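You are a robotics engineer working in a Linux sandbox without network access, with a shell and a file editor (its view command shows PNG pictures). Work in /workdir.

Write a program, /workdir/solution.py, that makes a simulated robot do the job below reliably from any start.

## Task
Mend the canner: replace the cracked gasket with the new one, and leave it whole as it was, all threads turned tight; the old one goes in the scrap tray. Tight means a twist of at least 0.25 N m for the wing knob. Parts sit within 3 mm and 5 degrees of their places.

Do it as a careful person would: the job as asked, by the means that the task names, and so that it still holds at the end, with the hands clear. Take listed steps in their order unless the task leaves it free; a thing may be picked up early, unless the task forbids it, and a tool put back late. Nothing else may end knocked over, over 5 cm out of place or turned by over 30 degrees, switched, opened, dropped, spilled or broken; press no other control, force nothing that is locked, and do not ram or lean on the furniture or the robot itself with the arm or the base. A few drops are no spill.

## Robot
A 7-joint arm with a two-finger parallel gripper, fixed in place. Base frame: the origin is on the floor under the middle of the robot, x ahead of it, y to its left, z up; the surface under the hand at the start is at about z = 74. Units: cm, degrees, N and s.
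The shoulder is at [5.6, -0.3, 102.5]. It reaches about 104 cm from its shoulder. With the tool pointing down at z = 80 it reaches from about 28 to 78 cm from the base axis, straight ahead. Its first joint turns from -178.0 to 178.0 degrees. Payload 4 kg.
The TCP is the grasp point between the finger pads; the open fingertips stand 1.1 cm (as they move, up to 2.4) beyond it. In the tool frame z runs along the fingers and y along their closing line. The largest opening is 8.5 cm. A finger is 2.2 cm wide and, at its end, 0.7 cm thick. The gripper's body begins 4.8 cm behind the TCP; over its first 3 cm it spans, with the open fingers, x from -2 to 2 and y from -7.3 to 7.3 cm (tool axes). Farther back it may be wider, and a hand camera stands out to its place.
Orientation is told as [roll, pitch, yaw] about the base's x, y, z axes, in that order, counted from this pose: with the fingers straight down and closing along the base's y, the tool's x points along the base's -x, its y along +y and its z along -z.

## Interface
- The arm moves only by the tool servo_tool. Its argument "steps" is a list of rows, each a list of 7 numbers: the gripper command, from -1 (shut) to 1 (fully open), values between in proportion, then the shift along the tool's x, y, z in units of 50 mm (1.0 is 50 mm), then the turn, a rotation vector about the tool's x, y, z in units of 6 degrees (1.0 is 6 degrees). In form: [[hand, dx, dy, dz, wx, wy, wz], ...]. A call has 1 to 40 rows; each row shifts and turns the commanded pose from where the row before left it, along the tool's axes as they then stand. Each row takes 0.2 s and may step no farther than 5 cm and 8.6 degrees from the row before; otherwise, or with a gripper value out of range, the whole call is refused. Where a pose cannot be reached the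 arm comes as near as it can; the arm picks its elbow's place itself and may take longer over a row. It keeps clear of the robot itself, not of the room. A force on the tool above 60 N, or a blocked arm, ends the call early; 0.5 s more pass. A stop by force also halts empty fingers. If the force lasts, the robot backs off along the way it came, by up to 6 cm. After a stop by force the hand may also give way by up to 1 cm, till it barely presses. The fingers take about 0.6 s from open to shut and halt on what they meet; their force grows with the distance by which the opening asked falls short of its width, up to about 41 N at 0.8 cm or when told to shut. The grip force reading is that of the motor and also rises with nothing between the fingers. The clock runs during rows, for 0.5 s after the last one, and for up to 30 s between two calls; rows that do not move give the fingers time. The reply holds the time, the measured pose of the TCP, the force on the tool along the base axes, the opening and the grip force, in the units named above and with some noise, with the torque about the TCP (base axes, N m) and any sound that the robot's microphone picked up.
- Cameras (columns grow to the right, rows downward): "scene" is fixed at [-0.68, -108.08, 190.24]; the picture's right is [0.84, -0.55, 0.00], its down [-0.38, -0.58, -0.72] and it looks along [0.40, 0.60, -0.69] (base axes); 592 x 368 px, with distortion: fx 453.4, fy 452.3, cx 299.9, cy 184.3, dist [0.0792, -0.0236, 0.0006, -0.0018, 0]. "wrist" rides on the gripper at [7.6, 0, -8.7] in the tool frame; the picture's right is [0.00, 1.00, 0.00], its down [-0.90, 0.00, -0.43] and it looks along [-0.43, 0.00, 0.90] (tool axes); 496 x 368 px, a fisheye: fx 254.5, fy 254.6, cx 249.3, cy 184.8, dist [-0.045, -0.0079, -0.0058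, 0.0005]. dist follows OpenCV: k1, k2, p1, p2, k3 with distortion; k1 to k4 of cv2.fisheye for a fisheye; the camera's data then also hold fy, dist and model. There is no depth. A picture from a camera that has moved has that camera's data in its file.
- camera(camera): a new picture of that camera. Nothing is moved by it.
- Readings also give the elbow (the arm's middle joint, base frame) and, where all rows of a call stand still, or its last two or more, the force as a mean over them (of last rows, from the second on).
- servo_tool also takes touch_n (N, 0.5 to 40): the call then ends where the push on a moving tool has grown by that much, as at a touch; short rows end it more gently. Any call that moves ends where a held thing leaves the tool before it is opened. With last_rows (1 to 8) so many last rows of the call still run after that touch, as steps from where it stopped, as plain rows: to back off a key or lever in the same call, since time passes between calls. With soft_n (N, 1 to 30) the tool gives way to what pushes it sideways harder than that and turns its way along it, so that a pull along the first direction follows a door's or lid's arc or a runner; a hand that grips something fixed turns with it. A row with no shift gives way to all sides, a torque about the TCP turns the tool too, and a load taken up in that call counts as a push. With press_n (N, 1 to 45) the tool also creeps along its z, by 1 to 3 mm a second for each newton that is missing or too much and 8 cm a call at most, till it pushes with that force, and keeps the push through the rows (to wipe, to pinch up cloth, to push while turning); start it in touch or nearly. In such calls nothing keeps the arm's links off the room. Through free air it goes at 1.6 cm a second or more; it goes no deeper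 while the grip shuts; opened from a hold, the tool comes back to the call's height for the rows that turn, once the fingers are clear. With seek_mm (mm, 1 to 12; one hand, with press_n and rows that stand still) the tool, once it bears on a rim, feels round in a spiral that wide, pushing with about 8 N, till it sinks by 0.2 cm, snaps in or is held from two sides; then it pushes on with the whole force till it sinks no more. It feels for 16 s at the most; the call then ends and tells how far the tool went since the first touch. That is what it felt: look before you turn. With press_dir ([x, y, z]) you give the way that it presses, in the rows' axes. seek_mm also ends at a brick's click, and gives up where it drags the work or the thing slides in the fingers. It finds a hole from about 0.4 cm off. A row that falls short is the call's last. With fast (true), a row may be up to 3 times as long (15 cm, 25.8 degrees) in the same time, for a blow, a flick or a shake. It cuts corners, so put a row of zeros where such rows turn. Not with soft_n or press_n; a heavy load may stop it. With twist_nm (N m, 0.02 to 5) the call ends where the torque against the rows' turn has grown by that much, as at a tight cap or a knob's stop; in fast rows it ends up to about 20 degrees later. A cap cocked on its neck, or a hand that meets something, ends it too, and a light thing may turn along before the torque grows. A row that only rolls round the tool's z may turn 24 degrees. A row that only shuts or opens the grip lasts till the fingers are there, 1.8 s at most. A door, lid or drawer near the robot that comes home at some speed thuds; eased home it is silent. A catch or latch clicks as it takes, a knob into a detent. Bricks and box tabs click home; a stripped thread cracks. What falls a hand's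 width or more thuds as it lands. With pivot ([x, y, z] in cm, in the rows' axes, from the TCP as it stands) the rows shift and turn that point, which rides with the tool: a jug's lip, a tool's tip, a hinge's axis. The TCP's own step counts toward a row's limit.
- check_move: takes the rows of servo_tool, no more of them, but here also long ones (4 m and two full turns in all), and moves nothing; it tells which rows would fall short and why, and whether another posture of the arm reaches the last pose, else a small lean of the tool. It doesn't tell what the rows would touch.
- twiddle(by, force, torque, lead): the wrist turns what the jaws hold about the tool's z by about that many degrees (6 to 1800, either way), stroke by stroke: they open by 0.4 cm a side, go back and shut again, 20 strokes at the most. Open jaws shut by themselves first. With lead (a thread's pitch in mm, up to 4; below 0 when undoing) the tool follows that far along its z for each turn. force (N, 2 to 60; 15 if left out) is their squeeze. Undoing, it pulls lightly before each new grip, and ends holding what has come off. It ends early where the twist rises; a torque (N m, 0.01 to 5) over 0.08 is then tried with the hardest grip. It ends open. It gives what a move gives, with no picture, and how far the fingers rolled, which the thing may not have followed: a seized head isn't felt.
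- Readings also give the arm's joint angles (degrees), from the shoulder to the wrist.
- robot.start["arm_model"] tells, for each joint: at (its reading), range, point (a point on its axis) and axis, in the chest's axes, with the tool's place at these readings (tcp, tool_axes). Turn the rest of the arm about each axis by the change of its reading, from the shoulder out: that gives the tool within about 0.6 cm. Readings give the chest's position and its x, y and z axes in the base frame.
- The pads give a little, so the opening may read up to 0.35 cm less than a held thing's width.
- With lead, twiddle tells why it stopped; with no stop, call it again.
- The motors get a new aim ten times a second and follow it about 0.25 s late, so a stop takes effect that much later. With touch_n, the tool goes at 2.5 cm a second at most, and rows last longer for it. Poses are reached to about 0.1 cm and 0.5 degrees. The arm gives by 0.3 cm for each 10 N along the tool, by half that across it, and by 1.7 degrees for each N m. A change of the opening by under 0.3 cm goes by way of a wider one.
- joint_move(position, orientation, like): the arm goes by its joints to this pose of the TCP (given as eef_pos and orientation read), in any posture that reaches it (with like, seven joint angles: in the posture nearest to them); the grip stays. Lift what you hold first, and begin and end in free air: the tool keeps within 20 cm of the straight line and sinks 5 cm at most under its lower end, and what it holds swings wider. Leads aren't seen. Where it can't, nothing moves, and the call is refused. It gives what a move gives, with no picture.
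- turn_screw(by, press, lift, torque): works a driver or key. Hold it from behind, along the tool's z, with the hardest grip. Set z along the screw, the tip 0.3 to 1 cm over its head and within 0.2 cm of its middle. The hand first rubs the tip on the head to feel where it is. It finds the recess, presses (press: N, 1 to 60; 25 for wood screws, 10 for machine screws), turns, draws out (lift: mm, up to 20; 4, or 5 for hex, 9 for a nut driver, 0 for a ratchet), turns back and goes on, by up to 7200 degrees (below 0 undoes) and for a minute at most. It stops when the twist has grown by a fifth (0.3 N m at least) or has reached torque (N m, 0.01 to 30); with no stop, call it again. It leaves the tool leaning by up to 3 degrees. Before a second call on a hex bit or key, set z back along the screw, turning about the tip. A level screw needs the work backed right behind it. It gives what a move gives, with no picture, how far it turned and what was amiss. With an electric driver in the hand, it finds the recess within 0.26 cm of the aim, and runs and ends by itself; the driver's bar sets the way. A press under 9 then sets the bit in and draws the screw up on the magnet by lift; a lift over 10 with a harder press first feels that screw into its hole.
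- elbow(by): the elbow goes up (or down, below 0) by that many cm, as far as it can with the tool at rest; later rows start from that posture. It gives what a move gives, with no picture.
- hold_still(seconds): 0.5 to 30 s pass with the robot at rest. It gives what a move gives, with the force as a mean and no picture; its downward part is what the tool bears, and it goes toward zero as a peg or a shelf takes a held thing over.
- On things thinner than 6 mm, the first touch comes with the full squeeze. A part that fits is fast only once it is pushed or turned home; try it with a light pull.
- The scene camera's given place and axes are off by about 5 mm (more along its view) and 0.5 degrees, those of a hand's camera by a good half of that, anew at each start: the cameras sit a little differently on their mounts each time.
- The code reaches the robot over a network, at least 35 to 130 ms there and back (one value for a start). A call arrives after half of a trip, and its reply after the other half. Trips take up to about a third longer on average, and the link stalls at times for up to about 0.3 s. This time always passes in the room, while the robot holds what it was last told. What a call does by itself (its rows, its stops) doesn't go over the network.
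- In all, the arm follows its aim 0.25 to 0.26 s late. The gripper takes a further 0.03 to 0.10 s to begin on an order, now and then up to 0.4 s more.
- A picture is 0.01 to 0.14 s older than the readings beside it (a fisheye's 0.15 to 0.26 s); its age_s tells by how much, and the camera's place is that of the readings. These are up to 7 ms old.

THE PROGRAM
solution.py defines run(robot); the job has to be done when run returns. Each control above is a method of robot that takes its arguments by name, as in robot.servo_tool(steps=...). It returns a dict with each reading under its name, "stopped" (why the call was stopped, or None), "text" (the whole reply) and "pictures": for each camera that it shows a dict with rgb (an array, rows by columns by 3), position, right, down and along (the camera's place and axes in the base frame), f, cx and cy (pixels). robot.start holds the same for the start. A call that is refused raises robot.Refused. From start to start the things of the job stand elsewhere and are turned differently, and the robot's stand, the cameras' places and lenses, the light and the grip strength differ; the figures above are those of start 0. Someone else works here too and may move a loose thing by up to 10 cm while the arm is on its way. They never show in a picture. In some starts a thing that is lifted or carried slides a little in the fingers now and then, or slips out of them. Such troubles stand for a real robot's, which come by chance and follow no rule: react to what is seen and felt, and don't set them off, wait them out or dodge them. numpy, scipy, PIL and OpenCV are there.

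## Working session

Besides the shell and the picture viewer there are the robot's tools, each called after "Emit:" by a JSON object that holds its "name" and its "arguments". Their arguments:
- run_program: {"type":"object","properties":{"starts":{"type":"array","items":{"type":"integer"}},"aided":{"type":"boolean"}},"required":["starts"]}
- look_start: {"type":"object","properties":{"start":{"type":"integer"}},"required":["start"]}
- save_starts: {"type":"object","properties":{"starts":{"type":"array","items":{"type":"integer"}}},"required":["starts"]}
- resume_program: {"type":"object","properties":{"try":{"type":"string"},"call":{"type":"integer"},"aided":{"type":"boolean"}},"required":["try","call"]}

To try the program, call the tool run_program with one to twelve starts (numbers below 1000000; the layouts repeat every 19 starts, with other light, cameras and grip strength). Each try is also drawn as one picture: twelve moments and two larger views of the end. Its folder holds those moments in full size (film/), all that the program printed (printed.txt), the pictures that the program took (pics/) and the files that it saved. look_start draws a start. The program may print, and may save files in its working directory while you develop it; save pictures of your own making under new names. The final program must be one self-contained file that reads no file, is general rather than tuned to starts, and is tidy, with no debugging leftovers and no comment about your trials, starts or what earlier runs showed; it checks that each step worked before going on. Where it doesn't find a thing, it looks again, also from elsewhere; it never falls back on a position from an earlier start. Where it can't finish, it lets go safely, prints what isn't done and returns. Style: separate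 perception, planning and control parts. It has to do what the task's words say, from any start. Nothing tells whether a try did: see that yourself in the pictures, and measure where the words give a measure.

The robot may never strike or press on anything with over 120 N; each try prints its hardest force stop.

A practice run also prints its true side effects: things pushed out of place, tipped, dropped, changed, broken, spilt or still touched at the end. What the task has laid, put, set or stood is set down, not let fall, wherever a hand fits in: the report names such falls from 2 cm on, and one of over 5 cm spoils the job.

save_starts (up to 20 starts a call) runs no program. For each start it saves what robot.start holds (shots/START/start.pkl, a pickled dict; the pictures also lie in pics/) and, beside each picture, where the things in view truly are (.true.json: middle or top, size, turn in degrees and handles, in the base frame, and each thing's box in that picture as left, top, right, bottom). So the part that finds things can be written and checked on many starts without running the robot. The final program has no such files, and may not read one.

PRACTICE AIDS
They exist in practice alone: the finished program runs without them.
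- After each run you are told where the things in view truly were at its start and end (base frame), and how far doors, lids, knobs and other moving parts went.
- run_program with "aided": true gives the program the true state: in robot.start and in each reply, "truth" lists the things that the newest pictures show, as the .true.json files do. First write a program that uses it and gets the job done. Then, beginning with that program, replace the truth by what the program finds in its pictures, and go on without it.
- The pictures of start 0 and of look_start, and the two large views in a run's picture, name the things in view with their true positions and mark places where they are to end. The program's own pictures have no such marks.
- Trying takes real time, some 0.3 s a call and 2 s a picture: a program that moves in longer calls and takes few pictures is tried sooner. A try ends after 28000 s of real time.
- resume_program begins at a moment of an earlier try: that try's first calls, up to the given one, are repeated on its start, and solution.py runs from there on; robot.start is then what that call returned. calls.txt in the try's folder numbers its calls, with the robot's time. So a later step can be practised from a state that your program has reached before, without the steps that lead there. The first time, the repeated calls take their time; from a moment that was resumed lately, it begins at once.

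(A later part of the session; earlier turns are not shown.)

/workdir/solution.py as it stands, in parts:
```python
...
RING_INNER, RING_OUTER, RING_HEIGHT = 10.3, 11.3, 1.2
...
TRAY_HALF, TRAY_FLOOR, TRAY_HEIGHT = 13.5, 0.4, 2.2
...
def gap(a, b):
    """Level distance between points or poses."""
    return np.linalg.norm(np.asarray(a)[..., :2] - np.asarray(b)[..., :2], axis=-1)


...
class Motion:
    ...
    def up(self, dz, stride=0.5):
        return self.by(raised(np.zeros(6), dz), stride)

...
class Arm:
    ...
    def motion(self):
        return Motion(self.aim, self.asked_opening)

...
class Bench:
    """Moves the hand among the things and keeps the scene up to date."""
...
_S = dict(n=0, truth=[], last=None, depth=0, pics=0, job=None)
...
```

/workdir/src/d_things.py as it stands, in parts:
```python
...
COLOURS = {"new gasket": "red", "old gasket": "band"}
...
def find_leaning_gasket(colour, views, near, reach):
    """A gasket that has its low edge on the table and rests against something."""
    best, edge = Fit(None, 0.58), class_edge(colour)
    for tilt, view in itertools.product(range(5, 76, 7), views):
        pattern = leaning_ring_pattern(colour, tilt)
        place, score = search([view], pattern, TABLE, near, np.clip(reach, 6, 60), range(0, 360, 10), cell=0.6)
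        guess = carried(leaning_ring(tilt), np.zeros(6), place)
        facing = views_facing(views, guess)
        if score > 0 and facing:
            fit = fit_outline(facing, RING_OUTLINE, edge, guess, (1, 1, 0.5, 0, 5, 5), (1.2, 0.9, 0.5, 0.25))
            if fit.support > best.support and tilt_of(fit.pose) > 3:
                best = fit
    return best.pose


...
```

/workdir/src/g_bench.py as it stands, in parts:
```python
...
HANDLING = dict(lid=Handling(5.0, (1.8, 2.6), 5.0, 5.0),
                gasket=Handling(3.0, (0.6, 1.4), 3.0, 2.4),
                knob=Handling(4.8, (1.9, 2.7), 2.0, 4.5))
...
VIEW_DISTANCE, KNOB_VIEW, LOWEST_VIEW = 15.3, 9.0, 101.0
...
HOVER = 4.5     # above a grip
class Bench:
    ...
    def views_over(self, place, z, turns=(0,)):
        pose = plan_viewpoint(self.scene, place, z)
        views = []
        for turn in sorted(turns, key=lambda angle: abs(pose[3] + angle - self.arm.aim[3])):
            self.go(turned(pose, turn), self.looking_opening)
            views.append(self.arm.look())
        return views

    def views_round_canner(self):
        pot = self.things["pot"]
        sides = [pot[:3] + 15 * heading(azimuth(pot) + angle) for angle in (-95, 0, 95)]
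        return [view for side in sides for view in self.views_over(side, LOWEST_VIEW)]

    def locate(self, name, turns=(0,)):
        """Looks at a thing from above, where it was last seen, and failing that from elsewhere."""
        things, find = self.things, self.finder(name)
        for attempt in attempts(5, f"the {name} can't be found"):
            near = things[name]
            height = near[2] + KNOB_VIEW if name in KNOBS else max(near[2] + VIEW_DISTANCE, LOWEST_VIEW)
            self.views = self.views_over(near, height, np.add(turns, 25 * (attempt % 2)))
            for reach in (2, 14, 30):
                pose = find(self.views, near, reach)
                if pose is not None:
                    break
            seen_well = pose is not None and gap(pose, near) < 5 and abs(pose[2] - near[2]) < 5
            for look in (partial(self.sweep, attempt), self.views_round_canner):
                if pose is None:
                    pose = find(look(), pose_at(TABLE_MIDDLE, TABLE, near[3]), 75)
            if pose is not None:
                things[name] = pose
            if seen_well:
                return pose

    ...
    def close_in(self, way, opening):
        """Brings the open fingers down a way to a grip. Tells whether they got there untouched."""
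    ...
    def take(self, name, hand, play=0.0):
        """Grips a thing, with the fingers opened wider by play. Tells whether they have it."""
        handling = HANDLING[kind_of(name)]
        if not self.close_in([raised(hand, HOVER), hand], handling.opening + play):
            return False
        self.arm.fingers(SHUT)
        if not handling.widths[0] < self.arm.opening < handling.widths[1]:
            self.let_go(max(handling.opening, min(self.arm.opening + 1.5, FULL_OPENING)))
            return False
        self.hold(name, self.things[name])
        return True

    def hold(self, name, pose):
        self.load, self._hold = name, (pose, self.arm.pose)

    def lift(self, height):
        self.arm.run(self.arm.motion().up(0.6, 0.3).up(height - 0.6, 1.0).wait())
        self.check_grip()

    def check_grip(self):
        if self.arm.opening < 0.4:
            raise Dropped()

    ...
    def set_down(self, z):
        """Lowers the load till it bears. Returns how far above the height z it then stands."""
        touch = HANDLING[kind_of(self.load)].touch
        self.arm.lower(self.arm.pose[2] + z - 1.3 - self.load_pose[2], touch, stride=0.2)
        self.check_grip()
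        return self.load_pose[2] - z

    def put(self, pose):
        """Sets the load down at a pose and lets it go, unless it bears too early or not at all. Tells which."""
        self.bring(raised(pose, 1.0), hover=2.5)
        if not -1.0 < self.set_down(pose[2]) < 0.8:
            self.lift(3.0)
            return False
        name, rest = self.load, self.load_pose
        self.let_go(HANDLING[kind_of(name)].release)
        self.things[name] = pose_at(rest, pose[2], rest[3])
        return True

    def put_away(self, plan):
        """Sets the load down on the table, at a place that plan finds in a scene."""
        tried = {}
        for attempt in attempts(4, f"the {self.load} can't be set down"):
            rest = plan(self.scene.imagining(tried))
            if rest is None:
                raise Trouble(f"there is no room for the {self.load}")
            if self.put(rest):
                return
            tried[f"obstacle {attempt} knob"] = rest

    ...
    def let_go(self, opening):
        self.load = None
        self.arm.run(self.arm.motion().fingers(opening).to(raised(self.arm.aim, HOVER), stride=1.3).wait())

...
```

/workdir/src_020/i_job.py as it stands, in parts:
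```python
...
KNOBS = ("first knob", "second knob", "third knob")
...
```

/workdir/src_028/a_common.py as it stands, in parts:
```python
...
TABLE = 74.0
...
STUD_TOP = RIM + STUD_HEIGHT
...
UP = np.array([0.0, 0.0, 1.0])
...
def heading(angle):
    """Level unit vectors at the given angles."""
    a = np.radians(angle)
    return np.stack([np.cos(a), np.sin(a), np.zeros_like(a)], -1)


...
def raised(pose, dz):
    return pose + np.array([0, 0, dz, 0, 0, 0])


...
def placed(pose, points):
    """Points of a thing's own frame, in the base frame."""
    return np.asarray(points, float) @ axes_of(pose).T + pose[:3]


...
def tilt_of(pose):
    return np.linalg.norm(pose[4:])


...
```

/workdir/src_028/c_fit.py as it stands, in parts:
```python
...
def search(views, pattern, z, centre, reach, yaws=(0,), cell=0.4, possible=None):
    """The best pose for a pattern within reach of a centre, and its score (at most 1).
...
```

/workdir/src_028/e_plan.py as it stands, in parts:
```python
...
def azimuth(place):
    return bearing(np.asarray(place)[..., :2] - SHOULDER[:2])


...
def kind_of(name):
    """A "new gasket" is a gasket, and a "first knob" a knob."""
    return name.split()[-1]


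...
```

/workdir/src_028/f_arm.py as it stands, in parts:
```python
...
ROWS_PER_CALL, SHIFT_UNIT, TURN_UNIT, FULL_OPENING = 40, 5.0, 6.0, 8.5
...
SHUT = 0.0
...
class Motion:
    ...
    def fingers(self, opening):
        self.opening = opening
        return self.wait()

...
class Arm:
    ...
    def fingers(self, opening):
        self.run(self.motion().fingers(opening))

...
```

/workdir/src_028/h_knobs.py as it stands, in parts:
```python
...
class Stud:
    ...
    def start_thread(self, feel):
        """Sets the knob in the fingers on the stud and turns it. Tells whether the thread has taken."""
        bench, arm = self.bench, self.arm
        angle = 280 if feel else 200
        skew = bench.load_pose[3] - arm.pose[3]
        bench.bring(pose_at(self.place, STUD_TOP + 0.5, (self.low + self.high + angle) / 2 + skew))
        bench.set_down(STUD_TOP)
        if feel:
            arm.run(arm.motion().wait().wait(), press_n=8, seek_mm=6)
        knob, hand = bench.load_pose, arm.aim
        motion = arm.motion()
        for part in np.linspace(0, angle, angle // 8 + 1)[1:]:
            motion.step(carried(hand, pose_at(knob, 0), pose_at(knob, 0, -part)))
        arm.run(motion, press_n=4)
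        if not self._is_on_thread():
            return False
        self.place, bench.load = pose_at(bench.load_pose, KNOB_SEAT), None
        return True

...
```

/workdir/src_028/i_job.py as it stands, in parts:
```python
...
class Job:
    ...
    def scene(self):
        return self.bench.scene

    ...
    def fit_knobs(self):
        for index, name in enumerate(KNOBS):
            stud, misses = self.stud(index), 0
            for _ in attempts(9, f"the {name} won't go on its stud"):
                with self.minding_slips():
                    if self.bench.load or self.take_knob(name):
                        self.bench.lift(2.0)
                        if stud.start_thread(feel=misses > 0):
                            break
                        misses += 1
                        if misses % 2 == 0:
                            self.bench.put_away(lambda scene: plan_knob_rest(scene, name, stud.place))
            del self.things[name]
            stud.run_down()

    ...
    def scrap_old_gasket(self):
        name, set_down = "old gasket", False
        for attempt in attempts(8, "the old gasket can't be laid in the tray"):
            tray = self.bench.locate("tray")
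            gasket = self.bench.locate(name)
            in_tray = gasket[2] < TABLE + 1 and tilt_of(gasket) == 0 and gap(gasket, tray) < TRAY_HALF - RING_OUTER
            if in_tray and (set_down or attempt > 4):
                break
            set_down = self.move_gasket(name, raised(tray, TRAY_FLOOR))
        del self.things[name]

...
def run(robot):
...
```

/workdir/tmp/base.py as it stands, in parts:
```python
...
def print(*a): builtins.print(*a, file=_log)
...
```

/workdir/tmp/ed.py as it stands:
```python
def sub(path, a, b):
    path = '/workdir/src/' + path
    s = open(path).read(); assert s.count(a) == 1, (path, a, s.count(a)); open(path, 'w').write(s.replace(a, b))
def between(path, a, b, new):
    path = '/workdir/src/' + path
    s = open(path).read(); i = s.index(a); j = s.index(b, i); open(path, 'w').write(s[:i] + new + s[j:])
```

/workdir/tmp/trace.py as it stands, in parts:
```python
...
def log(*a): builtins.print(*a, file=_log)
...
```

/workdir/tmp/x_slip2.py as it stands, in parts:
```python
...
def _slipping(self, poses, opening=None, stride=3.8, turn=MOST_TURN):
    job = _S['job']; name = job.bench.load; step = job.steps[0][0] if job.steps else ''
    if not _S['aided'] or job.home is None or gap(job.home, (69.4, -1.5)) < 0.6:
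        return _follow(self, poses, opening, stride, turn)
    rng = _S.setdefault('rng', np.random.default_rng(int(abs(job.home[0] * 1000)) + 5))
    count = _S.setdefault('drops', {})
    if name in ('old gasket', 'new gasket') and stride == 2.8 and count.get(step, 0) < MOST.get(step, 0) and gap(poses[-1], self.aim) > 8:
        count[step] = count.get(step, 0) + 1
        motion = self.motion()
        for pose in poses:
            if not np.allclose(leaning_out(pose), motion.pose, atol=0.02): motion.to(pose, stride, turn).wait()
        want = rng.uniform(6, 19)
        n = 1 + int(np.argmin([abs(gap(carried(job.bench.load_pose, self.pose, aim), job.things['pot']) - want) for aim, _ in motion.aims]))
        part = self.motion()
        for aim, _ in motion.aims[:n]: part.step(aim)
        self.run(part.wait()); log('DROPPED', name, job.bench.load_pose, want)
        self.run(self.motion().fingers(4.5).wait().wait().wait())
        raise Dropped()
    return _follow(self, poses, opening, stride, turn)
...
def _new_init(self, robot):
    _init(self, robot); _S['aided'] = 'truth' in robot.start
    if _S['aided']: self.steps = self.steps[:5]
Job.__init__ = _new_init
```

```bash
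cd /workdir && awk '/DROPPED/{f=1} f' runs/029_start91/log.txt | grep -v "= search\|fit_outline" | cut -c1-230 | sed -n 32,75p; cat src/e_plan.py | sed -n '/^def plan_viewpoint/,/^def plan_way/p;/^def ring_grips/,/^def plan_gasket_rest/p'
```

```text
        #300 se12 t=758.1 p=[42.65,2.09,100.98] o=[-0.2,-0.1,93.0] F=[-0.4,-0.3,-0.2] mF=[-0.22,0.22,-0.37] T=[-0.02,0.02,-0.01] w=8.53 g=0.0 j=[63,26,85,104,-27,76,-58] 
        #301 v52  
           TRUE pot(54.0,22.9,74.0,-113) gask(40.5,-1.3,74.0,103) lid(67.0,-3.8,74.0,-113) knob(33.9,31.1,74.0,-67) knob(30.0,21.1,74.0,-112) knob(48.2,-19.0,74.0,158) old(42.5,1.8,75.2,95,T180)
      < locate [42.39,1.77,75.67,210.,-3.37,1.01]
      = plan_leaning_gasket_move old gasket [40.35,-50.41,74.4,8.,0.,0.] -> [[[40.65,-8.42,107.,170.,-3.37,1.01] [40.65,-8.42,83.52,170.,-3.37,1.01] [40.57,-8.68,79.02,170.,-3.37,1.01]] [40.35,-50.41,74.4,100.,0.,0.]] 
      > take_awkwardly old gasket [[40.65,-8.42,107.,170.,-3.37,1.01] [40.65,-8.42,83.52,170.,-3.37,1.01] [40.57,-8.68,79.02,170.,-3.37,1.01]] 1.00
        > close_in [[40.65,-8.42,107.,170.,-3.37,1.01] [40.65,-8.42,83.52,170.,-3.37,1.01] [40.57,-8.68,79.02,170.,-3.37,1.01]] 2.30
          #302 se27 t=774.0 p=[40.71,-8.31,106.88] o=[3.4,-0.4,169.6] F=[0.4,-0.7,1.1] mF=[-0.46,-0.18,-0.26] T=[0.0,-0.02,0.0] w=2.29 g=0.1 j=[45,11,68,96,-7,79,13] 
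          #303 se40 touch_n=6 t=785.3 p=[40.83,-8.63,80.93] o=[3.5,-0.4,169.6] F=[-0.3,-0.3,-0.4] T=[-0.01,0.0,0.02] w=2.29 g=0.0 j=[22,36,47,122,-37,37,40] 
          #304 se4 touch_n=6 t=786.7 p=[40.83,-8.81,78.99] o=[3.5,-0.4,169.6] F=[0.8,0.3,0.7] T=[0.0,0.03,0.0] w=2.29 g=0.0 j=[19,38,43,123,-40,34,42] 
          #305 se1 t=787.5 p=[40.67,-8.64,79.1] o=[3.4,-0.4,170.1] F=[0.6,0.7,-0.4] T=[0.03,-0.03,-0.01] w=2.29 g=0.0 j=[20,37,43,124,-40,34,42] 
          #306 se1 t=788.3 p=[40.6,-8.72,78.98] o=[3.5,-0.4,170.0] F=[-0.1,-0.5,-0.2] T=[-0.01,-0.01,-0.01] w=2.29 g=0.1 j=[19,38,43,124,-40,34,42] 
        < close_in True
        #307 se1 t=789.2 p=[40.6,-8.72,78.98] o=[3.5,-0.4,170.1] F=[0.0,0.1,0.1] mF=[0.18,-0.1,-0.05] T=[0.01,0.02,0.02] w=0.02 g=27.4 j=[19,38,43,124,-40,34,42] 
        #308 se1 t=790.2 p=[40.6,-8.72,78.98] o=[3.5,-0.4,170.1] F=[0.3,0.1,0.6] mF=[0.01,0.15,-0.2] T=[0.01,-0.01,-0.01] w=2.3 g=0.1 j=[19,38,43,124,-40,34,42] 
        #309 se24 t=795.6 p=[40.89,-8.5,106.96] o=[3.4,-0.4,169.6] F=[1.2,0.1,0.0] mF=[-0.21,-0.24,0.3] T=[0.0,0.01,-0.01] w=2.3 g=0.1 j=[45,12,68,96,-8,79,14] 
      < take_awkwardly False
  < move_gasket False
  > locate tray
    #310 se19 t=800.0 p=[40.36,-50.58,101.13] o=[0.1,0.2,124.3] F=[0.4,-0.5,0.5] mF=[0.03,0.08,-0.32] T=[0.0,-0.03,0.01] w=8.46 g=0.1 j=[-36,51,59,47,-42,97,20] 
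    #311 v53  
       TRUE pot(54.0,22.9,74.0,-113) gask(40.5,-1.3,74.0,103) lid(67.0,-3.8,74.0,-113) knob(33.9,31.1,74.0,-67) knob(30.0,21.1,74.0,-112) knob(48.2,-19.0,74.0,158) old(42.5,1.8,75.2,95,T180) tray(40.3,-50.3,74.0,-82) leaf(68.2,-62
  < locate [40.33,-50.38,74.,7.98,0.,0.]
  > locate old gasket
    #312 se16 t=804.0 p=[42.45,1.69,100.96] o=[0.0,0.1,-177.6] F=[-0.1,-0.4,0.1] mF=[-0.23,-0.1,0.13] T=[0.04,0.03,0.01] w=8.46 g=0.1 j=[52,15,63,104,-14,70,17] 
    #313 v54  
       TRUE pot(54.0,22.9,74.0,-113) gask(40.5,-1.3,74.0,103) lid(67.0,-3.8,74.0,-113) knob(33.9,31.1,74.0,-67) knob(30.0,21.1,74.0,-112) knob(48.2,-19.0,74.0,158) old(42.5,1.8,75.2,95,T180)
  < locate [42.42,2.01,76.26,210.,-7.36,-2.61]
  > move_gasket old gasket [40.33,-50.38,74.4,7.98,0.,0.]
    > take_gasket old gasket [40.33,-50.38,74.4,7.98,0.,0.]
      > locate old gasket [-90 0 90]
        #314 se5 t=808.6 p=[42.65,1.87,100.97] o=[0.0,0.1,-177.3] F=[0.3,-0.1,0.2] mF=[0.03,0.02,0.12] T=[0.01,0.0,0.01] w=8.46 g=0.1 j=[52,16,62,103,-15,70,18] 
        #315 v55  
           TRUE pot(54.0,22.9,74.0,-113) gask(40.5,-1.3,74.0,103) lid(67.0,-3.8,74.0,-113) knob(33.9,31.1,74.0,-67) knob(30.0,21.1,74.0,-112) knob(48.2,-19.0,74.0,158) old(42.5,1.8,75.2,95,T180)
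        #316 se7 t=810.9 p=[42.61,1.87,100.92] o=[-0.2,0.1,92.8] F=[-0.2,0.2,-0.3] mF=[-0.27,0.19,0.22] T=[-0.02,-0.02,0.01] w=8.46 g=0.2 j=[63,34,96,104,-35,81,-48] 
        #317 v56  
           TRUE pot(54.0,22.9,74.0,-113) gask(40.5,-1.3,74.0,103) lid(67.0,-3.8,74.0,-113) knob(33.9,31.1,74.0,-67) knob(30.0,21.1,74.0,-112) knob(48.2,-19.0,74.0,158) old(42.5,1.8,75.2,95,T180)
        #318 el0 by=20 t=813.2 p=[42.64,1.88,100.95] o=[-0.2,0.1,92.9] F=[0.1,1.1,0.1] T=[0.02,-0.03,0.01] w=8.46 g=0.1 SHORT<row 1> j=[46,13,53,103,-11,69,-76] 
        #319 se12 t=816.8 p=[42.74,1.94,100.91] o=[0.2,0.0,-86.9] F=[0.5,0.3,-0.6] mF=[-0.35,-0.16,0.09] T=[0.01,0.0,0.02] w=8.46 g=0.0 j=[-50,27,-76,100,28,74,60] 
        #320 v57  
           TRUE pot(54.0,22.9,74.0,-113) gask(40.5,-1.3,74.0,103) lid(67.0,-3.8,74.0,-113) knob(33.9,31.1,74.0,-67) knob(30.0,21.1,74.0,-112) knob(48.2,-19.0,74.0,158) old(42.5,1.8,75.2,95,T180)
      < locate [42.43,1.78,75.71,150.,-3.16,1.68]
      = plan_leaning_gasket_move old gasket [40.33,-50.38,74.4,7.98,0.,0.] -> [[[40.78,-8.45,107.,170.,-3.16,1.68] [40.78,-8.45,83.53,170.,-3.16,1.68] [40.64,-8.69,79.04,170.,-3.16,1.68]] [40.33,-50.38,74.4,40.,0.,0.]] 
      > take_awkwardly old gasket [[40.78,-8.45,107.,170.,-3.16,1.68] [40.78,-8.45,83.53,170.,-3.16,1.68] [40.64,-8.69,79.04,170.,-3.16,1.68]] 1.00
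def ring_grips(scene, name, ring):
    """The ways of holding a gasket at a pose across its cord, as poses of the hand, and their costs."""
    angles, sides = box(np.arange(0, 360, 10), (90, -90), (0,)).T[:2]
    places = placed(ring, RING_RADIUS * heading(angles - ring[3])) + RING_GRIP * UP
    hands = np.column_stack([places, facing(places, angles + sides, 360), 0 * angles, 0 * angles])
    under = [other for other in ("pot", "tray") if gap(scene.things[other], ring) < 6]
    room = scene.room("hand", hands, [name, *under], headroom=0)
    if "pot" in under:
        room = np.minimum(room, np.min([gap(hands, stud) for stud in studs_of(scene.things["pot"])], axis=0) - 5)
    if "tray" in under:
        tray, outer_finger = scene.things["tray"], places + 2.2 * heading(angles)
        room = np.minimum(room, TRAY_HALF - np.abs((outer_finger - tray[:3]) @ axes_of(tray)).max(axis=1))
    wrist, distance = np.abs(hands[:, 3] - azimuth(hands) - 180), gap(hands, SHOULDER)
    possible = np.array([in_reach(raised(hand, 3)) for hand in hands]) & (wrist < 125) & (room > 0.3)
    possible &= distance >= NEAREST
    cost = (0.02 * wrist + 0.1 * excess(wrist, 80) + 2 * shortfall(room, 3)
            + 0.5 * shortfall(distance, 34) + 0.5 * excess(distance, 60))
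    return hands, np.where(possible, cost, np.inf)


def plan_gasket_move(scene, name, goal):
    """The hand's pose for taking a gasket, and the gasket's pose when it is laid down at the goal."""
    ring = scene.things[name]
    (takes, take_cost), (puts, put_cost) = ring_grips(scene, name, ring), ring_grips(scene, name, goal)
    turn = puts[:, 3] - takes[:, 3:4]
    same_side = np.indices(turn.shape).sum(axis=0) % 2 == 0
    cost = np.where(same_side, take_cost[:, None] + put_cost + 0.01 * np.abs(turn), np.inf)
    if np.isinf(cost.min()):
        raise Trouble(f"the hand can't get at the {name}")
    take, put = np.unravel_index(cost.argmin(), cost.shape)
    return takes[take], pose_at(goal, goal[2], ring[3] + turn[take, put])


def plan_escape(scene, name, pose):
    """The least level shift that takes a lifted thing out from under the pot's lugs and handles."""
    shifts = np.array(sorted(box(np.arange(-8, 9), np.arange(-8, 9), (0,)), key=np.linalg.norm))
    shifts = np.hstack([shifts, np.zeros_like(shifts)])
    room = np.min([scene.room(kind_of(name), raised(pose, z - pose[2]) + shifts, (name,), headroom=0.5)
                   for z in (pose[2], RIM - 1.5)], axis=0)
    return shifts[np.argmax(np.minimum(room, 1.5))]


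def plan_knob_grip(scene, name):
    """The hand's pose for taking a knob by its hub, or None unless it stands on the table with room round it."""
    knob = scene.things[name]
    if tilt_of(knob) > 0 or knob[2] > TABLE + 0.1 or not NEAREST < gap(knob, SHOULDER) < 70:
        return None
    hands = np.array([pose_at(knob, TABLE + KNOB_GRIP, facing(knob, knob[3] + half, 360)) for half in (0, 180)])
    wrist = np.abs(hands[:, 3] - azimuth(knob) - 180)
    room = scene.room("hand", hands, (name,), headroom=0)
    return cheapest(hands, 0.01 * wrist + 8 * shortfall(room, 1.0), (wrist < 140) & (room > 0))[0]


def plan_handle_grip(lids):
    """The hand's poses for taking the lid's handle through a series of poses, with the wrist at ease."""
    hands = np.array([[*placed(lid, LID_GRIP * UP), *lid[3:]] for lid in lids])
    options = [turned(hands, facing(hands[0], hands[0, 3] + half, 360) - hands[0, 3]) for half in (0, 180)]
    return min(options, key=lambda poses: np.abs(poses[:, 3] - azimuth(poses) - 180).max())


def plan_viewpoint(scene, place, z):
def plan_viewpoint(scene, place, z):
    """A pose of the hand over a place, at least so high, from which it can look with any yaw."""
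    """A pose of the hand over a place, at least so high, from which it can look with any yaw."""
    outward = max(NEAREST + 2 - gap(place, SHOULDER), 0) - excess(gap(place, SHOULDER), 70)
    outward = max(NEAREST + 2 - gap(place, SHOULDER), 0) - excess(gap(place, SHOULDER), 70)
    for height in np.arange(z, max(z + 1, HIGH), 1.5):
    for height in np.arange(z, max(z + 1, HIGH), 1.5):
        pose = pose_at(place[:3] + outward * heading(azimuth(place)), height, azimuth(place) + 180)
        pose = pose_at(place[:3] + outward * heading(azimuth(place)), height, azimuth(place) + 180)
        if scene.room("hand", np.array([turned(pose, a) for a in (-90, 0, 90)]), headroom=2.0).min() > 1.0:
        if scene.room("hand", np.array([turned(pose, a) for a in (-90, 0, 90)]), headroom=2.0).min() > 1.0:
            break
            break
    return pose
    return pose




def plan_way(scene, start, end, load=None):
def plan_way(scene, start, end, load=None):
    """Poses that take the hand, and a load (name, pose at the start), over or round all things.

    The way goes up, across and down. Both ends are taken to be clear above.
    """
    skip = () if load is None else (load[0],)
    sideways = np.concatenate([heading(bearing(end - start) + 90), np.zeros(3)])
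    lowest = max(start[2], end[2])
    options = itertools.product(np.arange(lowest, max(lowest + 1, TALL + 12), 2.0), (0, -5, 5, -10, 10, -16, 16))
    for z, detour in sorted(options, key=lambda option: option[0] + 0.4 * abs(option[1])):
        first, last = raised(start, z - start[2]), raised(end, z - end[2])
        via = (first + last) / 2 + detour * sideways
        hands = np.vstack([line(first, via), line(via, last)])
        room = scene.room("hand", hands, skip, headroom=2.0).min()
        if load is not None:
            loads = np.array([carried(load[1], start, hand) for hand in hands])
            room = min(room, scene.room(kind_of(load[0]), loads, skip, headroom=2.0).min())
        if room > 1.5 and gap(hands, SHOULDER).min() >= min(NEAREST, gap(start, SHOULDER), gap(end, SHOULDER)) - 0.1:
            return [first, via, last, end] if detour else [first, last, end]
    raise Trouble("there is no free way for the hand")
```

```bash
cd /workdir && cat src/f_arm.py; sed -n 1,140p src/e_plan.py
```

```text
# =============================================================================
# Control: the arm
# =============================================================================

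ROWS_PER_CALL, SHIFT_UNIT, TURN_UNIT, FULL_OPENING = 40, 5.0, 6.0, 8.5
MOST_TURN = 7.5     # in one row
SHUT = 0.0


def tool_step(before, after):
    """The shift and the turn, along the tool's axes, from one pose to the next."""
    axes = axes_of(before) @ TOOL_DOWN
    turn = Rotation.from_matrix(axes.T @ axes_of(after) @ TOOL_DOWN).as_rotvec(degrees=True)
    return axes.T @ (after - before)[:3], turn


def rows_for(change, stride, turn):
    rows = max(np.linalg.norm(change[:3]) / stride, (abs(change[3]) + tilt_of(change)) / turn)
    return max(1, int(np.ceil(rows - 1e-6)))


class Motion:
    """Rows for servo_tool, built on from a commanded pose and opening."""

    def __init__(self, pose, opening):
        self.pose, self.opening = pose, opening
        self.rows, self.aims = [], []

    def step(self, pose):
        shift, turn = tool_step(self.pose, pose)
        row = np.concatenate([[2 * self.opening / FULL_OPENING - 1], shift / SHIFT_UNIT, turn / TURN_UNIT])
        self.rows.append(np.round(row, 6).tolist())
        self.aims.append((pose, self.opening))
        self.pose = pose
        return self

    def wait(self):
        return self.step(self.pose)

    def fingers(self, opening):
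        self.opening = opening
        return self.wait()

    def roll(self, angle, per_row=22.5):
        count = int(np.ceil(abs(angle) / per_row - 1e-6))
        for _ in range(count):
            self.step(turned(self.pose, angle / count))
        return self

    def by(self, change, stride=0.5, turn=MOST_TURN):
        """An even move."""
        count = rows_for(change, stride, turn)
        for _ in range(count):
            self.step(self.pose + change / count)
        return self

    def up(self, dz, stride=0.5):
        return self.by(raised(np.zeros(6), dz), stride)

    def to(self, pose, stride=3.8, turn=MOST_TURN):
        """A straight move that starts and ends gently; the hand leans where it couldn't reach upright."""
        start, change = self.pose, leaning_out(pose) - self.pose
        if np.abs(np.delete(change, 3)).max() < 1e-3:
            return self.roll(change[3], 2.5 * turn)
        lengths = np.array([0.5] + [1.0] * rows_for(change, 1.2 * stride, 1.2 * turn) + [0.5])
        for part in np.cumsum(lengths) / lengths.sum():
            self.by(leaning_out(start + part * change) - self.pose, 1.2 * stride, MOST_TURN)
        return self


class Arm:
    """Runs motions and keeps the commanded pose (aim) and the latest readings."""

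    def __init__(self, robot):
        self.robot, self.optics = robot, Optics()
        self._note(robot.start)
        self.aim, self.asked_opening = self.pose, min(self.opening, FULL_OPENING)

    def _note(self, reply):
        position = np.array(reply["eef_pos"], float)
        axes = Rotation.from_euler("xyz", reply["orientation"], degrees=True).as_matrix()
        self.joints, self.elbow = reply["joint angles"], np.array(reply["elbow"], float)
        self.pose = pose_of(position, axes, azimuth(position) + 180 + self.joints[6])
        self.opening = reply["opening"]
        self.pull = -(reply.get("mean force") or reply["wrist_force"])[2]
        self.twist = reply["ft_torque"][2]

    def motion(self):
        return Motion(self.aim, self.asked_opening)

    def run(self, motion, **options):
        """Carries out a motion. Tells whether it ended early on what the options ask for."""
        for first in range(0, len(motion.rows), ROWS_PER_CALL):
            rows = motion.rows[first:first + ROWS_PER_CALL]
            reply = self.robot.servo_tool(steps=rows, **options)
            self._note(reply)
            self.aim, self.asked_opening = motion.aims[first + len(rows) - 1]
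            stopped = reply["stopped"] or ""
            short = any(key.startswith("out of reach") for key in reply)
            astray = np.abs(self.aim - self.pose) > [2, 2, 2, 8, 8, 8]
            if stopped or short or astray.any() or "press_n" in options:
                self.aim = self.pose
            if "left the tool" in stopped:
                raise Dropped()
            if "blocked" in stopped or "limit" in stopped:
                raise Trouble(f"the arm met something ({stopped})")
            if short:
                raise FellShort("a pose is out of the arm's reach")
            if stopped:
                return True
        return False

    def swing(self, pose):
        """Goes by the joints to a pose high above the table, in the posture with most play in each joint."""
        pose = leaning_out(pose)
        angles = Rotation.from_matrix(axes_of(pose)).as_euler("xyz", degrees=True)
        posture = [azimuth(pose), 20, 0, 70, 0, 85, pose[3] - azimuth(pose) - 180]
        reply = self.robot.joint_move(position=pose[:3].tolist(), orientation=angles.tolist(),
                                      like=np.round(posture, 1).tolist())
        self._note(reply)
        if reply["stopped"]:
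            self.aim = self.pose
            raise Trouble(f"the arm met something ({reply['stopped']})")
        self.aim = unwound(pose, self.pose[3])

    @property
    def is_wound_up(self):
        """Whether the first joint points far from the hand, so that it may run into its end."""
        return abs(self.joints[0] - azimuth(self.pose)) > 75

    def raise_elbow(self):
        """Brings back an elbow that has wandered to one side."""
        if abs((self.elbow - SHOULDER) @ heading(azimuth(self.pose) + 90)) > 16:
            self._note(self.robot.elbow(by=20))

    def follow(self, poses, opening=None, stride=3.8, turn=MOST_TURN):
        motion = self.motion()
        if opening is not None:
            motion.opening = opening
        for pose in poses:
            if not np.allclose(leaning_out(pose), motion.pose, atol=0.02):
                motion.to(pose, stride, turn).wait()
        self.run(motion.wait())

    def settle(self, pose, tolerance=0.07, tries=3):
        """Takes out what friction in the joints leaves between the hand and a pose."""
        for _ in range(tries):
            error = pose - self.pose
            if np.linalg.norm(error[:3]) < tolerance and abs(error[3]) < 0.25:
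                return
            self.run(self.motion().by(np.clip(error, -1, 1) * [0.7, 0.7, 0.7, 1, 0, 0]))

    def fingers(self, opening):
        self.run(self.motion().fingers(opening))

    def lower(self, z, touch, stride=0.3):
        """Goes down to a height. Tells whether it touched something on the way."""
        return self.run(self.motion().up(z - self.pose[2], stride), touch_n=touch)

    def look(self):
        return View(self.robot.camera(camera="wrist")["pictures"]["wrist"], self.optics, self.pose, self.opening)


# =============================================================================
# Planning: reach, free room, places and ways
# =============================================================================

SHOULDER = np.array([5.8, 0.0, 102.5])
UPPER_ARM, FOREARM, WRIST_HEIGHT = 42.0, 31.4, 30.0
ARM_FOLDED, ARM_REACH, MOST_WRIST_BEND = 26.0, 72.0, 110.0
NEAREST = 29.0          # to the shoulder, for work at ease
TALL = TABLE + 28       # what stands on the table and isn't part of the job may be this high
HIGH = TALL + 10        # from here up the empty hand may swing freely

# Things as sets of upright discs: x, y, radius, bottom and top in the thing's own frame.
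LUG_PLACES = about_studs([[0, 0, 0]])[:, :2]
LID_DISCS = np.array([[0, 0, radius, 0, top] for radius, top in
                      ((FLANGE_RADIUS, FLANGE_HEIGHT), (10.0, 1.8), (9.3, 4), (8.3, HANDLE_HEIGHT))]
                     + [[x, y, 1.8, 0, FLANGE_HEIGHT] for x, y in LUG_PLACES])
POT_DISCS = np.array([[x, y, 2.5, -2, 5] for x, y in LUG_PLACES] + [[0, 0, POT_RADIUS, -RIM_HEIGHT, RING_HEIGHT]]
                     + [[x, y, 2.6, -5, 0] for x, y, _ in box((-12, 12), (-2, 2), (0,))])
RING_DISCS = np.array([[0, 0, RING_OUTER, 0, RING_HEIGHT]])
KNOB_DISCS = np.array([[0, 0, WING_REACH, 0, KNOB_HEIGHT]])
TRAY_DISCS = np.array([[x, y, 3.2, 0, TRAY_HEIGHT] for x, y, _ in box(*[np.linspace(-10.8, 10.8, 5)] * 2, (0,))])
HAND_DISCS = np.array([[0, 0, 3.0, -2.4, 60], [0, 0, 5.2, 2.0, 60], [0, 5.3, 2.6, 4.5, 60],
                       [0, -5.3, 2.6, 4.5, 60], [-7.8, 0, 4.0, 6.5, 60]])
DISCS = dict(pot=POT_DISCS, lid=LID_DISCS, gasket=RING_DISCS, knob=KNOB_DISCS, tray=TRAY_DISCS, hand=HAND_DISCS)

# Finer shapes, for getting the fingers in between things.
BARE_STUDS = [[x, y, *size] for x, y in LUG_PLACES for size in ((1.6, -2, RING_HEIGHT), (0.5, 0, STUD_HEIGHT))]
TRAY_RIM = [[*point[:2] * min(1.25, (TRAY_HALF - 0.4) / np.abs(point).max()), 0.7, 0, TRAY_HEIGHT]
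            for point in circle(TRAY_HALF + 0.7, 0, 120)]
FINE_DISCS = dict(DISCS, pot=np.vstack([BARE_STUDS, POT_DISCS[3:]]),
                  gasket=np.array([[x, y, 0.65, 0, RING_HEIGHT] for x, y, _ in circle(RING_RADIUS, 0, 80)]),
                  tray=np.vstack([TRAY_RIM, [0, 0, TRAY_HALF, 0, TRAY_FLOOR]]))


def azimuth(place):
    return bearing(np.asarray(place)[..., :2] - SHOULDER[:2])


def facing(place, yaw, period=180, middle=180):
    """The equivalent yaw that is nearest to middle, counted from the arm's direction.

    At 180 the wrist joint is in the middle of its range and the camera on the far side of the hand.
    """
    wanted = azimuth(place) + middle
    return wanted + wrap(yaw - wanted, period)


def shoulder_to_wrist(pose):
    return placed(pose, WRIST_HEIGHT * UP) - SHOULDER


def overtaxes_arm(pose):
    """Whether the wrist would be too far off or, with the elbow up, bent too sharply."""
    wrist = shoulder_to_wrist(pose)
    length = np.linalg.norm(wrist)
    dip = np.arccos(np.clip((FOREARM ** 2 + length ** 2 - UPPER_ARM ** 2) / (2 * FOREARM * length), -1, 1))
    slope = np.arcsin(wrist[2] / length) - dip
    forearm = np.cos(slope) * heading(bearing(wrist)) + np.sin(slope) * UP
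    return length > ARM_REACH or np.degrees(np.arccos(-forearm @ axes_of(pose)[:, 2])) > MOST_WRIST_BEND


def in_reach(pose):
    return not overtaxes_arm(pose) and np.linalg.norm(shoulder_to_wrist(pose)) >= ARM_FOLDED


def leaning_out(pose):
    """The pose with the fingers leaning outward just as much as the arm needs to reach it."""
    step = np.concatenate([np.zeros(4), 0.5 * heading(azimuth(pose) - 90)[:2]])
    for _ in range(100):
        if not overtaxes_arm(pose):
            break
        pose = pose + step
    return pose


def discs_at(kind, poses, fine=False):
    """A thing's discs in the base frame, for one upright pose or an array of them."""
    own = (FINE_DISCS if fine else DISCS)[kind]
    poses = np.asarray(poses)[..., None, :]
    centres = poses[..., :3] + own[:, :1] * heading(poses[..., 3]) + own[:, 1:2] * heading(poses[..., 3] + 90)
    radii = np.broadcast_to(own[:, 2:3], centres[..., 2:].shape)
    return np.concatenate([centres[..., :2], radii, centres[..., 2:] + own[:, 3:]], -1)


def line(start, end, stride=2.0):
    count = int(max(np.linalg.norm((end - start)[:3]) / stride, abs(end[3] - start[3]) / 10)) + 2
    return np.linspace(start, end, count)


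def kind_of(name):
    """A "new gasket" is a gasket, and a "first knob" a knob."""
    return name.split()[-1]


def shortfall(value, wanted):
    return np.maximum(wanted - value, 0)


def excess(value, limit):
    return np.maximum(value - limit, 0)


class Scene:
    """The table top and the things on it, as they were last seen."""

    def __init__(self, grid, bare, things):
        """bare tells for each point of the 1 cm grid whether it is table with no stranger on it."""
        self.grid, self.bare, self.things = grid, bare, things
        kernel = np.ones((5, 5), np.uint8)
        strangers = cv2.dilate(opened(cv2.erode(hull_of(bare), kernel) & ~bare, 5), kernel) & ~bare
        self._footing, self._strangers = (cv2.distanceTransform(m.astype(np.uint8), cv2.DIST_L2, 0) - 0.5
                                          for m in (bare, 1 - strangers))

    def imagining(self, changes):
        """A copy in which things stand elsewhere, or are gone (None)."""
        other = copy.copy(self)
        other.things = {name: pose for name, pose in {**self.things, **changes}.items() if pose is not None}
        return other

    def _read(self, layer, places):
        cells = np.round(np.asarray(places)[..., :2] - self.grid[0, 0, :2]).astype(int)
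        cells = np.clip(cells, 0, np.array(layer.shape) - 1)
        return layer[cells[..., 0], cells[..., 1]]

    def footing(self, places):
        """How far the bare table extends round each place."""
        return self._read(self._footing, places)

    def to_strangers(self, places):
        return self._read(self._strangers, places)

    def room(self, kind, poses, skip=(), headroom=1.0):
        """The clearance of a thing at each of the poses from all but the skipped things."""
        own = discs_at(kind, poses)
        clear = np.where(own[..., 3] < TALL, self.to_strangers(own) - own[..., 2], 99.0)
        for name, pose in self.things.items():
            if name not in skip:
                other = discs_at(kind_of(name), pose)
```

```bash
cd /workdir && python3 - <<'E'
import glob,re
for f in sorted(glob.glob('runs/02[59]_*/log.txt')):
    L=[l.strip() for l in open(f)]
    idx=[i for i,l in enumerate(L) if l.startswith('> locate old gasket')]
    if len(idx)<2: continue
    i=idx[-1]; j=next((k for k in range(i,len(L)) if L[k].startswith(('< locate','! locate'))),i)
    s=[re.search(r'sup=(\S+)\)',l)[1] for l in L[i:j] if 'fit_outline' in l]
    print(f.split('/')[1],s[:4],L[j][:70])
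E
PYTHONPATH=tmp python3 - <<'E'
from ed import *
sub('d_things.py','''    """A gasket that has its low edge on the table and rests against something."""''','''    """A gasket that has its low edge on the table and rests against something, or that lies on the other one."""''')
sub('d_things.py','''            if fit.support > best.support and tilt_of(fit.pose) > 3:''','''            if fit.support > best.support and (tilt_of(fit.pose) > 3 or fit.pose[2] > TABLE + 0.9):''')
between('g_bench.py','    def views_round_canner','    def locate(self','''    def views_round_canner(self):
        """Pictures from all sides, with the camera on the outside so that it sees the pot's wall."""
        pot, views = self.things["pot"], []
        for side in (-165, -80, 0, 80, 165):
            place = pot[:3] + 18 * heading(azimuth(pot) + side)
            views += self.views_over(place, LOWEST_VIEW, (np.clip(side, -90, 90),))
        return views

''')
sub('g_bench.py','''            self.views = self.views_over(near, height, np.add(turns, 25 * (attempt % 2)))
''','''            before_face = placed(near, 14 * UP) if name in COLOURS else near
            self.views = self.views_over(before_face, height, np.add(turns, 25 * (attempt % 2)))
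''')
sub('g_bench.py','''    def put(self, pose):
''','''    def put(self, pose, earliest=0.8):
''')
sub('g_bench.py','''self.set_down(pose[2]) < 0.8:''','''self.set_down(pose[2]) < earliest:''')
sub('g_bench.py','''        """Sets the load down on the table, at a place that plan finds in a scene."""
''','''        """Sets the load down on the table, at a place that plan finds in a scene.

        If it bears early at a second place too, nothing is in its way: it has slid down in the fingers.
        """
''')
sub('g_bench.py','''            if self.put(rest):
''','''            if self.put(rest, earliest=2.6 if attempt else 0.8):
''')
sub('g_bench.py','''    def check_grip(self):
''','''    @property
    def holds_well(self):
        """Whether the opening fits the proper hold. It doesn't when a knob has slid down and hangs by its wings."""
        narrowest, widest = HANDLING[kind_of(self.load)].widths
        return narrowest < self.arm.opening < widest

    def check_grip(self):
''')
sub('g_bench.py','''        handling = HANDLING[kind_of(name)]
        if not self.close_in([raised(hand, HOVER), hand], handling.opening + play):
            return False
        self.arm.fingers(SHUT)
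        if not handling.widths[0] < self.arm.opening < handling.widths[1]:
            self.let_go(max(handling.opening, min(self.arm.opening + 1.5, FULL_OPENING)))
            return False
        self.hold(name, self.things[name])
        return True
''','''        opening = HANDLING[kind_of(name)].opening
        if self.close_in([raised(hand, HOVER), hand], opening + play):
            self.arm.fingers(SHUT)
            self.hold(name, self.things[name])
            if not self.holds_well:
                self.let_go(max(opening, min(self.arm.opening + 1.5, FULL_OPENING)))
        return self.load is not None
''')
sub('h_knobs.py','''        bench.set_down(STUD_TOP)
''','''        if not bench.holds_well:
            return False
        bench.set_down(STUD_TOP)
''')
sub('i_job.py','''                        if misses % 2 == 0:
''','''                        if misses % 2 == 0 or not self.bench.holds_well:
                            self.bench.lift(2.0)
''')
E
grep -n "def gap" -A3 src/a_common.py; grep -n "def placed" -A3 src/a_common.py; grep -n "def pose_at" -A3 src/a_common.py; grep -h "se[0-9]* .*w=" runs/025*/log.txt >/dev/null; python3 - <<'E'
import glob,re
ws=[]
for f in sorted(glob.glob('/workdir/runs/02[035]_*/log.txt')):
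    L=[l.strip() for l in open(f)]
    for i,l in enumerate(L):
        if l.startswith('> set_down 90.6'):
            m=re.search(r' w=(\S+)',L[i+1])
            if m: ws.append(float(m[1]))
print(len(ws),min(ws),max(ws),sorted(ws)[:8])
E
```

```text
025_start100 ['0.78'] < locate [42.67,-54.17,74.,0.,0.,0.]
025_start101 ['0.80'] < locate [41.73,-34.69,74.,0.,0.,0.]
025_start102 ['0.88'] < locate [49.23,-48.19,74.,0.,0.,0.]
025_start103 ['0.75'] < locate [38.64,-51.75,74.,0.,0.,0.]
025_start104 ['0.80'] < locate [49.01,-46.43,74.,0.,0.,0.]
025_start105 ['0.88'] < locate [40.52,-41.01,74.,0.,0.,0.]
025_start106 ['0.95'] < locate [47.22,-43.06,74.,0.,0.,0.]
025_start107 ['0.97'] < locate [41.22,-46.13,74.,0.,0.,0.]
025_start108 ['0.84'] < locate [44.69,-61.73,74.,0.,0.,0.]
025_start109 ['0.77'] < locate [44.88,-41.32,74.,0.,0.,0.]
025_start110 ['0.82'] < locate [40.04,-50.36,74.,0.,0.,0.]
025_start111 ['0.79'] < locate [38.22,-44.07,74.,0.,0.,0.]
029_start112 ['0.95'] < locate [52.95,-49.25,74.,0.,0.,0.]
029_start81 ['0.84'] < locate [42.59,-54.1,74.,0.,0.,0.]
029_start82 ['0.92'] < locate [41.98,-34.79,74.,0.,0.,0.]
029_start83 ['0.36', '0.38', '0.25', '0.26'] ! locate: Trouble the old gasket can't be found
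029_start84 ['0.39', '0.43', '0.17', '0.12'] ! locate: Trouble the old gasket can't be found
029_start85 ['0.82'] < locate [49.16,-46.54,74.,0.,0.,0.]
029_start86 ['0.32', '0.48', '0.27', '0.34'] ! locate: Trouble the old gasket can't be found
029_start88 ['0.24', '0.36', '0.25', '0.28'] ! locate: Trouble the old gasket can't be found
029_start89 ['0.95'] < locate [44.72,-61.8,74.,0.,0.,0.]
029_start90 ['0.80'] < locate [45.09,-41.25,74.,0.,0.,0.]
029_start91 ['0.48', '0.81', '0.83', '0.81'] < locate [42.38,1.74,75.68,230.,-3.26,0.73]
89:def gap(a, b):
90-    """Level distance between points or poses."""
91-    return np.linalg.norm(np.asarray(a)[..., :2] - np.asarray(b)[..., :2], axis=-1)
92-
125:def placed(pose, points):
126-    """Points of a thing's own frame, in the base frame."""
127-    return np.asarray(points, float) @ axes_of(pose).T + pose[:3]
128-
94:def pose_at(place, z, yaw=0.0):
95-    return np.array([place[0], place[1], z, yaw, 0.0, 0.0])
96-
97-
102 2.22 2.43 [2.22, 2.23, 2.24, 2.26, 2.28, 2.33, 2.34, 2.35]
```

```bash
cd /workdir && PYTHONPATH=tmp python3 - <<'E'
from ed import *
sub('i_job.py','''            gasket = self.bench.locate(name)
            in_tray = gasket[2] < TABLE + 1 and tilt_of(gasket) == 0 and gap(gasket, tray) < TRAY_HALF - RING_OUTER
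''','''            in_tray = gap(self.bench.locate(name), tray) < TRAY_HALF - RING_OUTER
''')
E
sed -i 's/self.steps = self.steps\[:5\]/self.steps = self.steps[:7]/; s/ or gap(job.home, (69.4, -1.5)) < 0.6//' tmp/x_slip2.py
cat >> tmp/x_slip2.py <<'E'
_take = Bench.take
def _sagging(self, name, hand, play=0.0):
    ok = _take(self, name, hand, play)
    job = _S['job']; done = _S.setdefault('sagged', set())
    if ok and _S['aided'] and name in KNOBS[:2] and name not in done and job.steps[0][0] == 'screw the knobs back on':
        done.add(name); d = _S['rng'].uniform(1.2, 1.9) if name == KNOBS[0] else _S['rng'].uniform(0.4, 0.8)
        self.arm.run(self.arm.motion().fingers(3.2).up(d).fingers(SHUT)); log('SAGGED', name, d, self.arm.opening)
        self.hold(name, raised(self.things[name], d))
    return ok
Bench.take = _sagging
E
./build.sh && python3 tmp/names.py; awk 'length>120' solution.py; ./build.sh dev tmp/x_slip2.py
```

```text
2189 solution.py
unused ['_', 'filled', 'run']
unused methods []
long lines []
2329 solution.py
```

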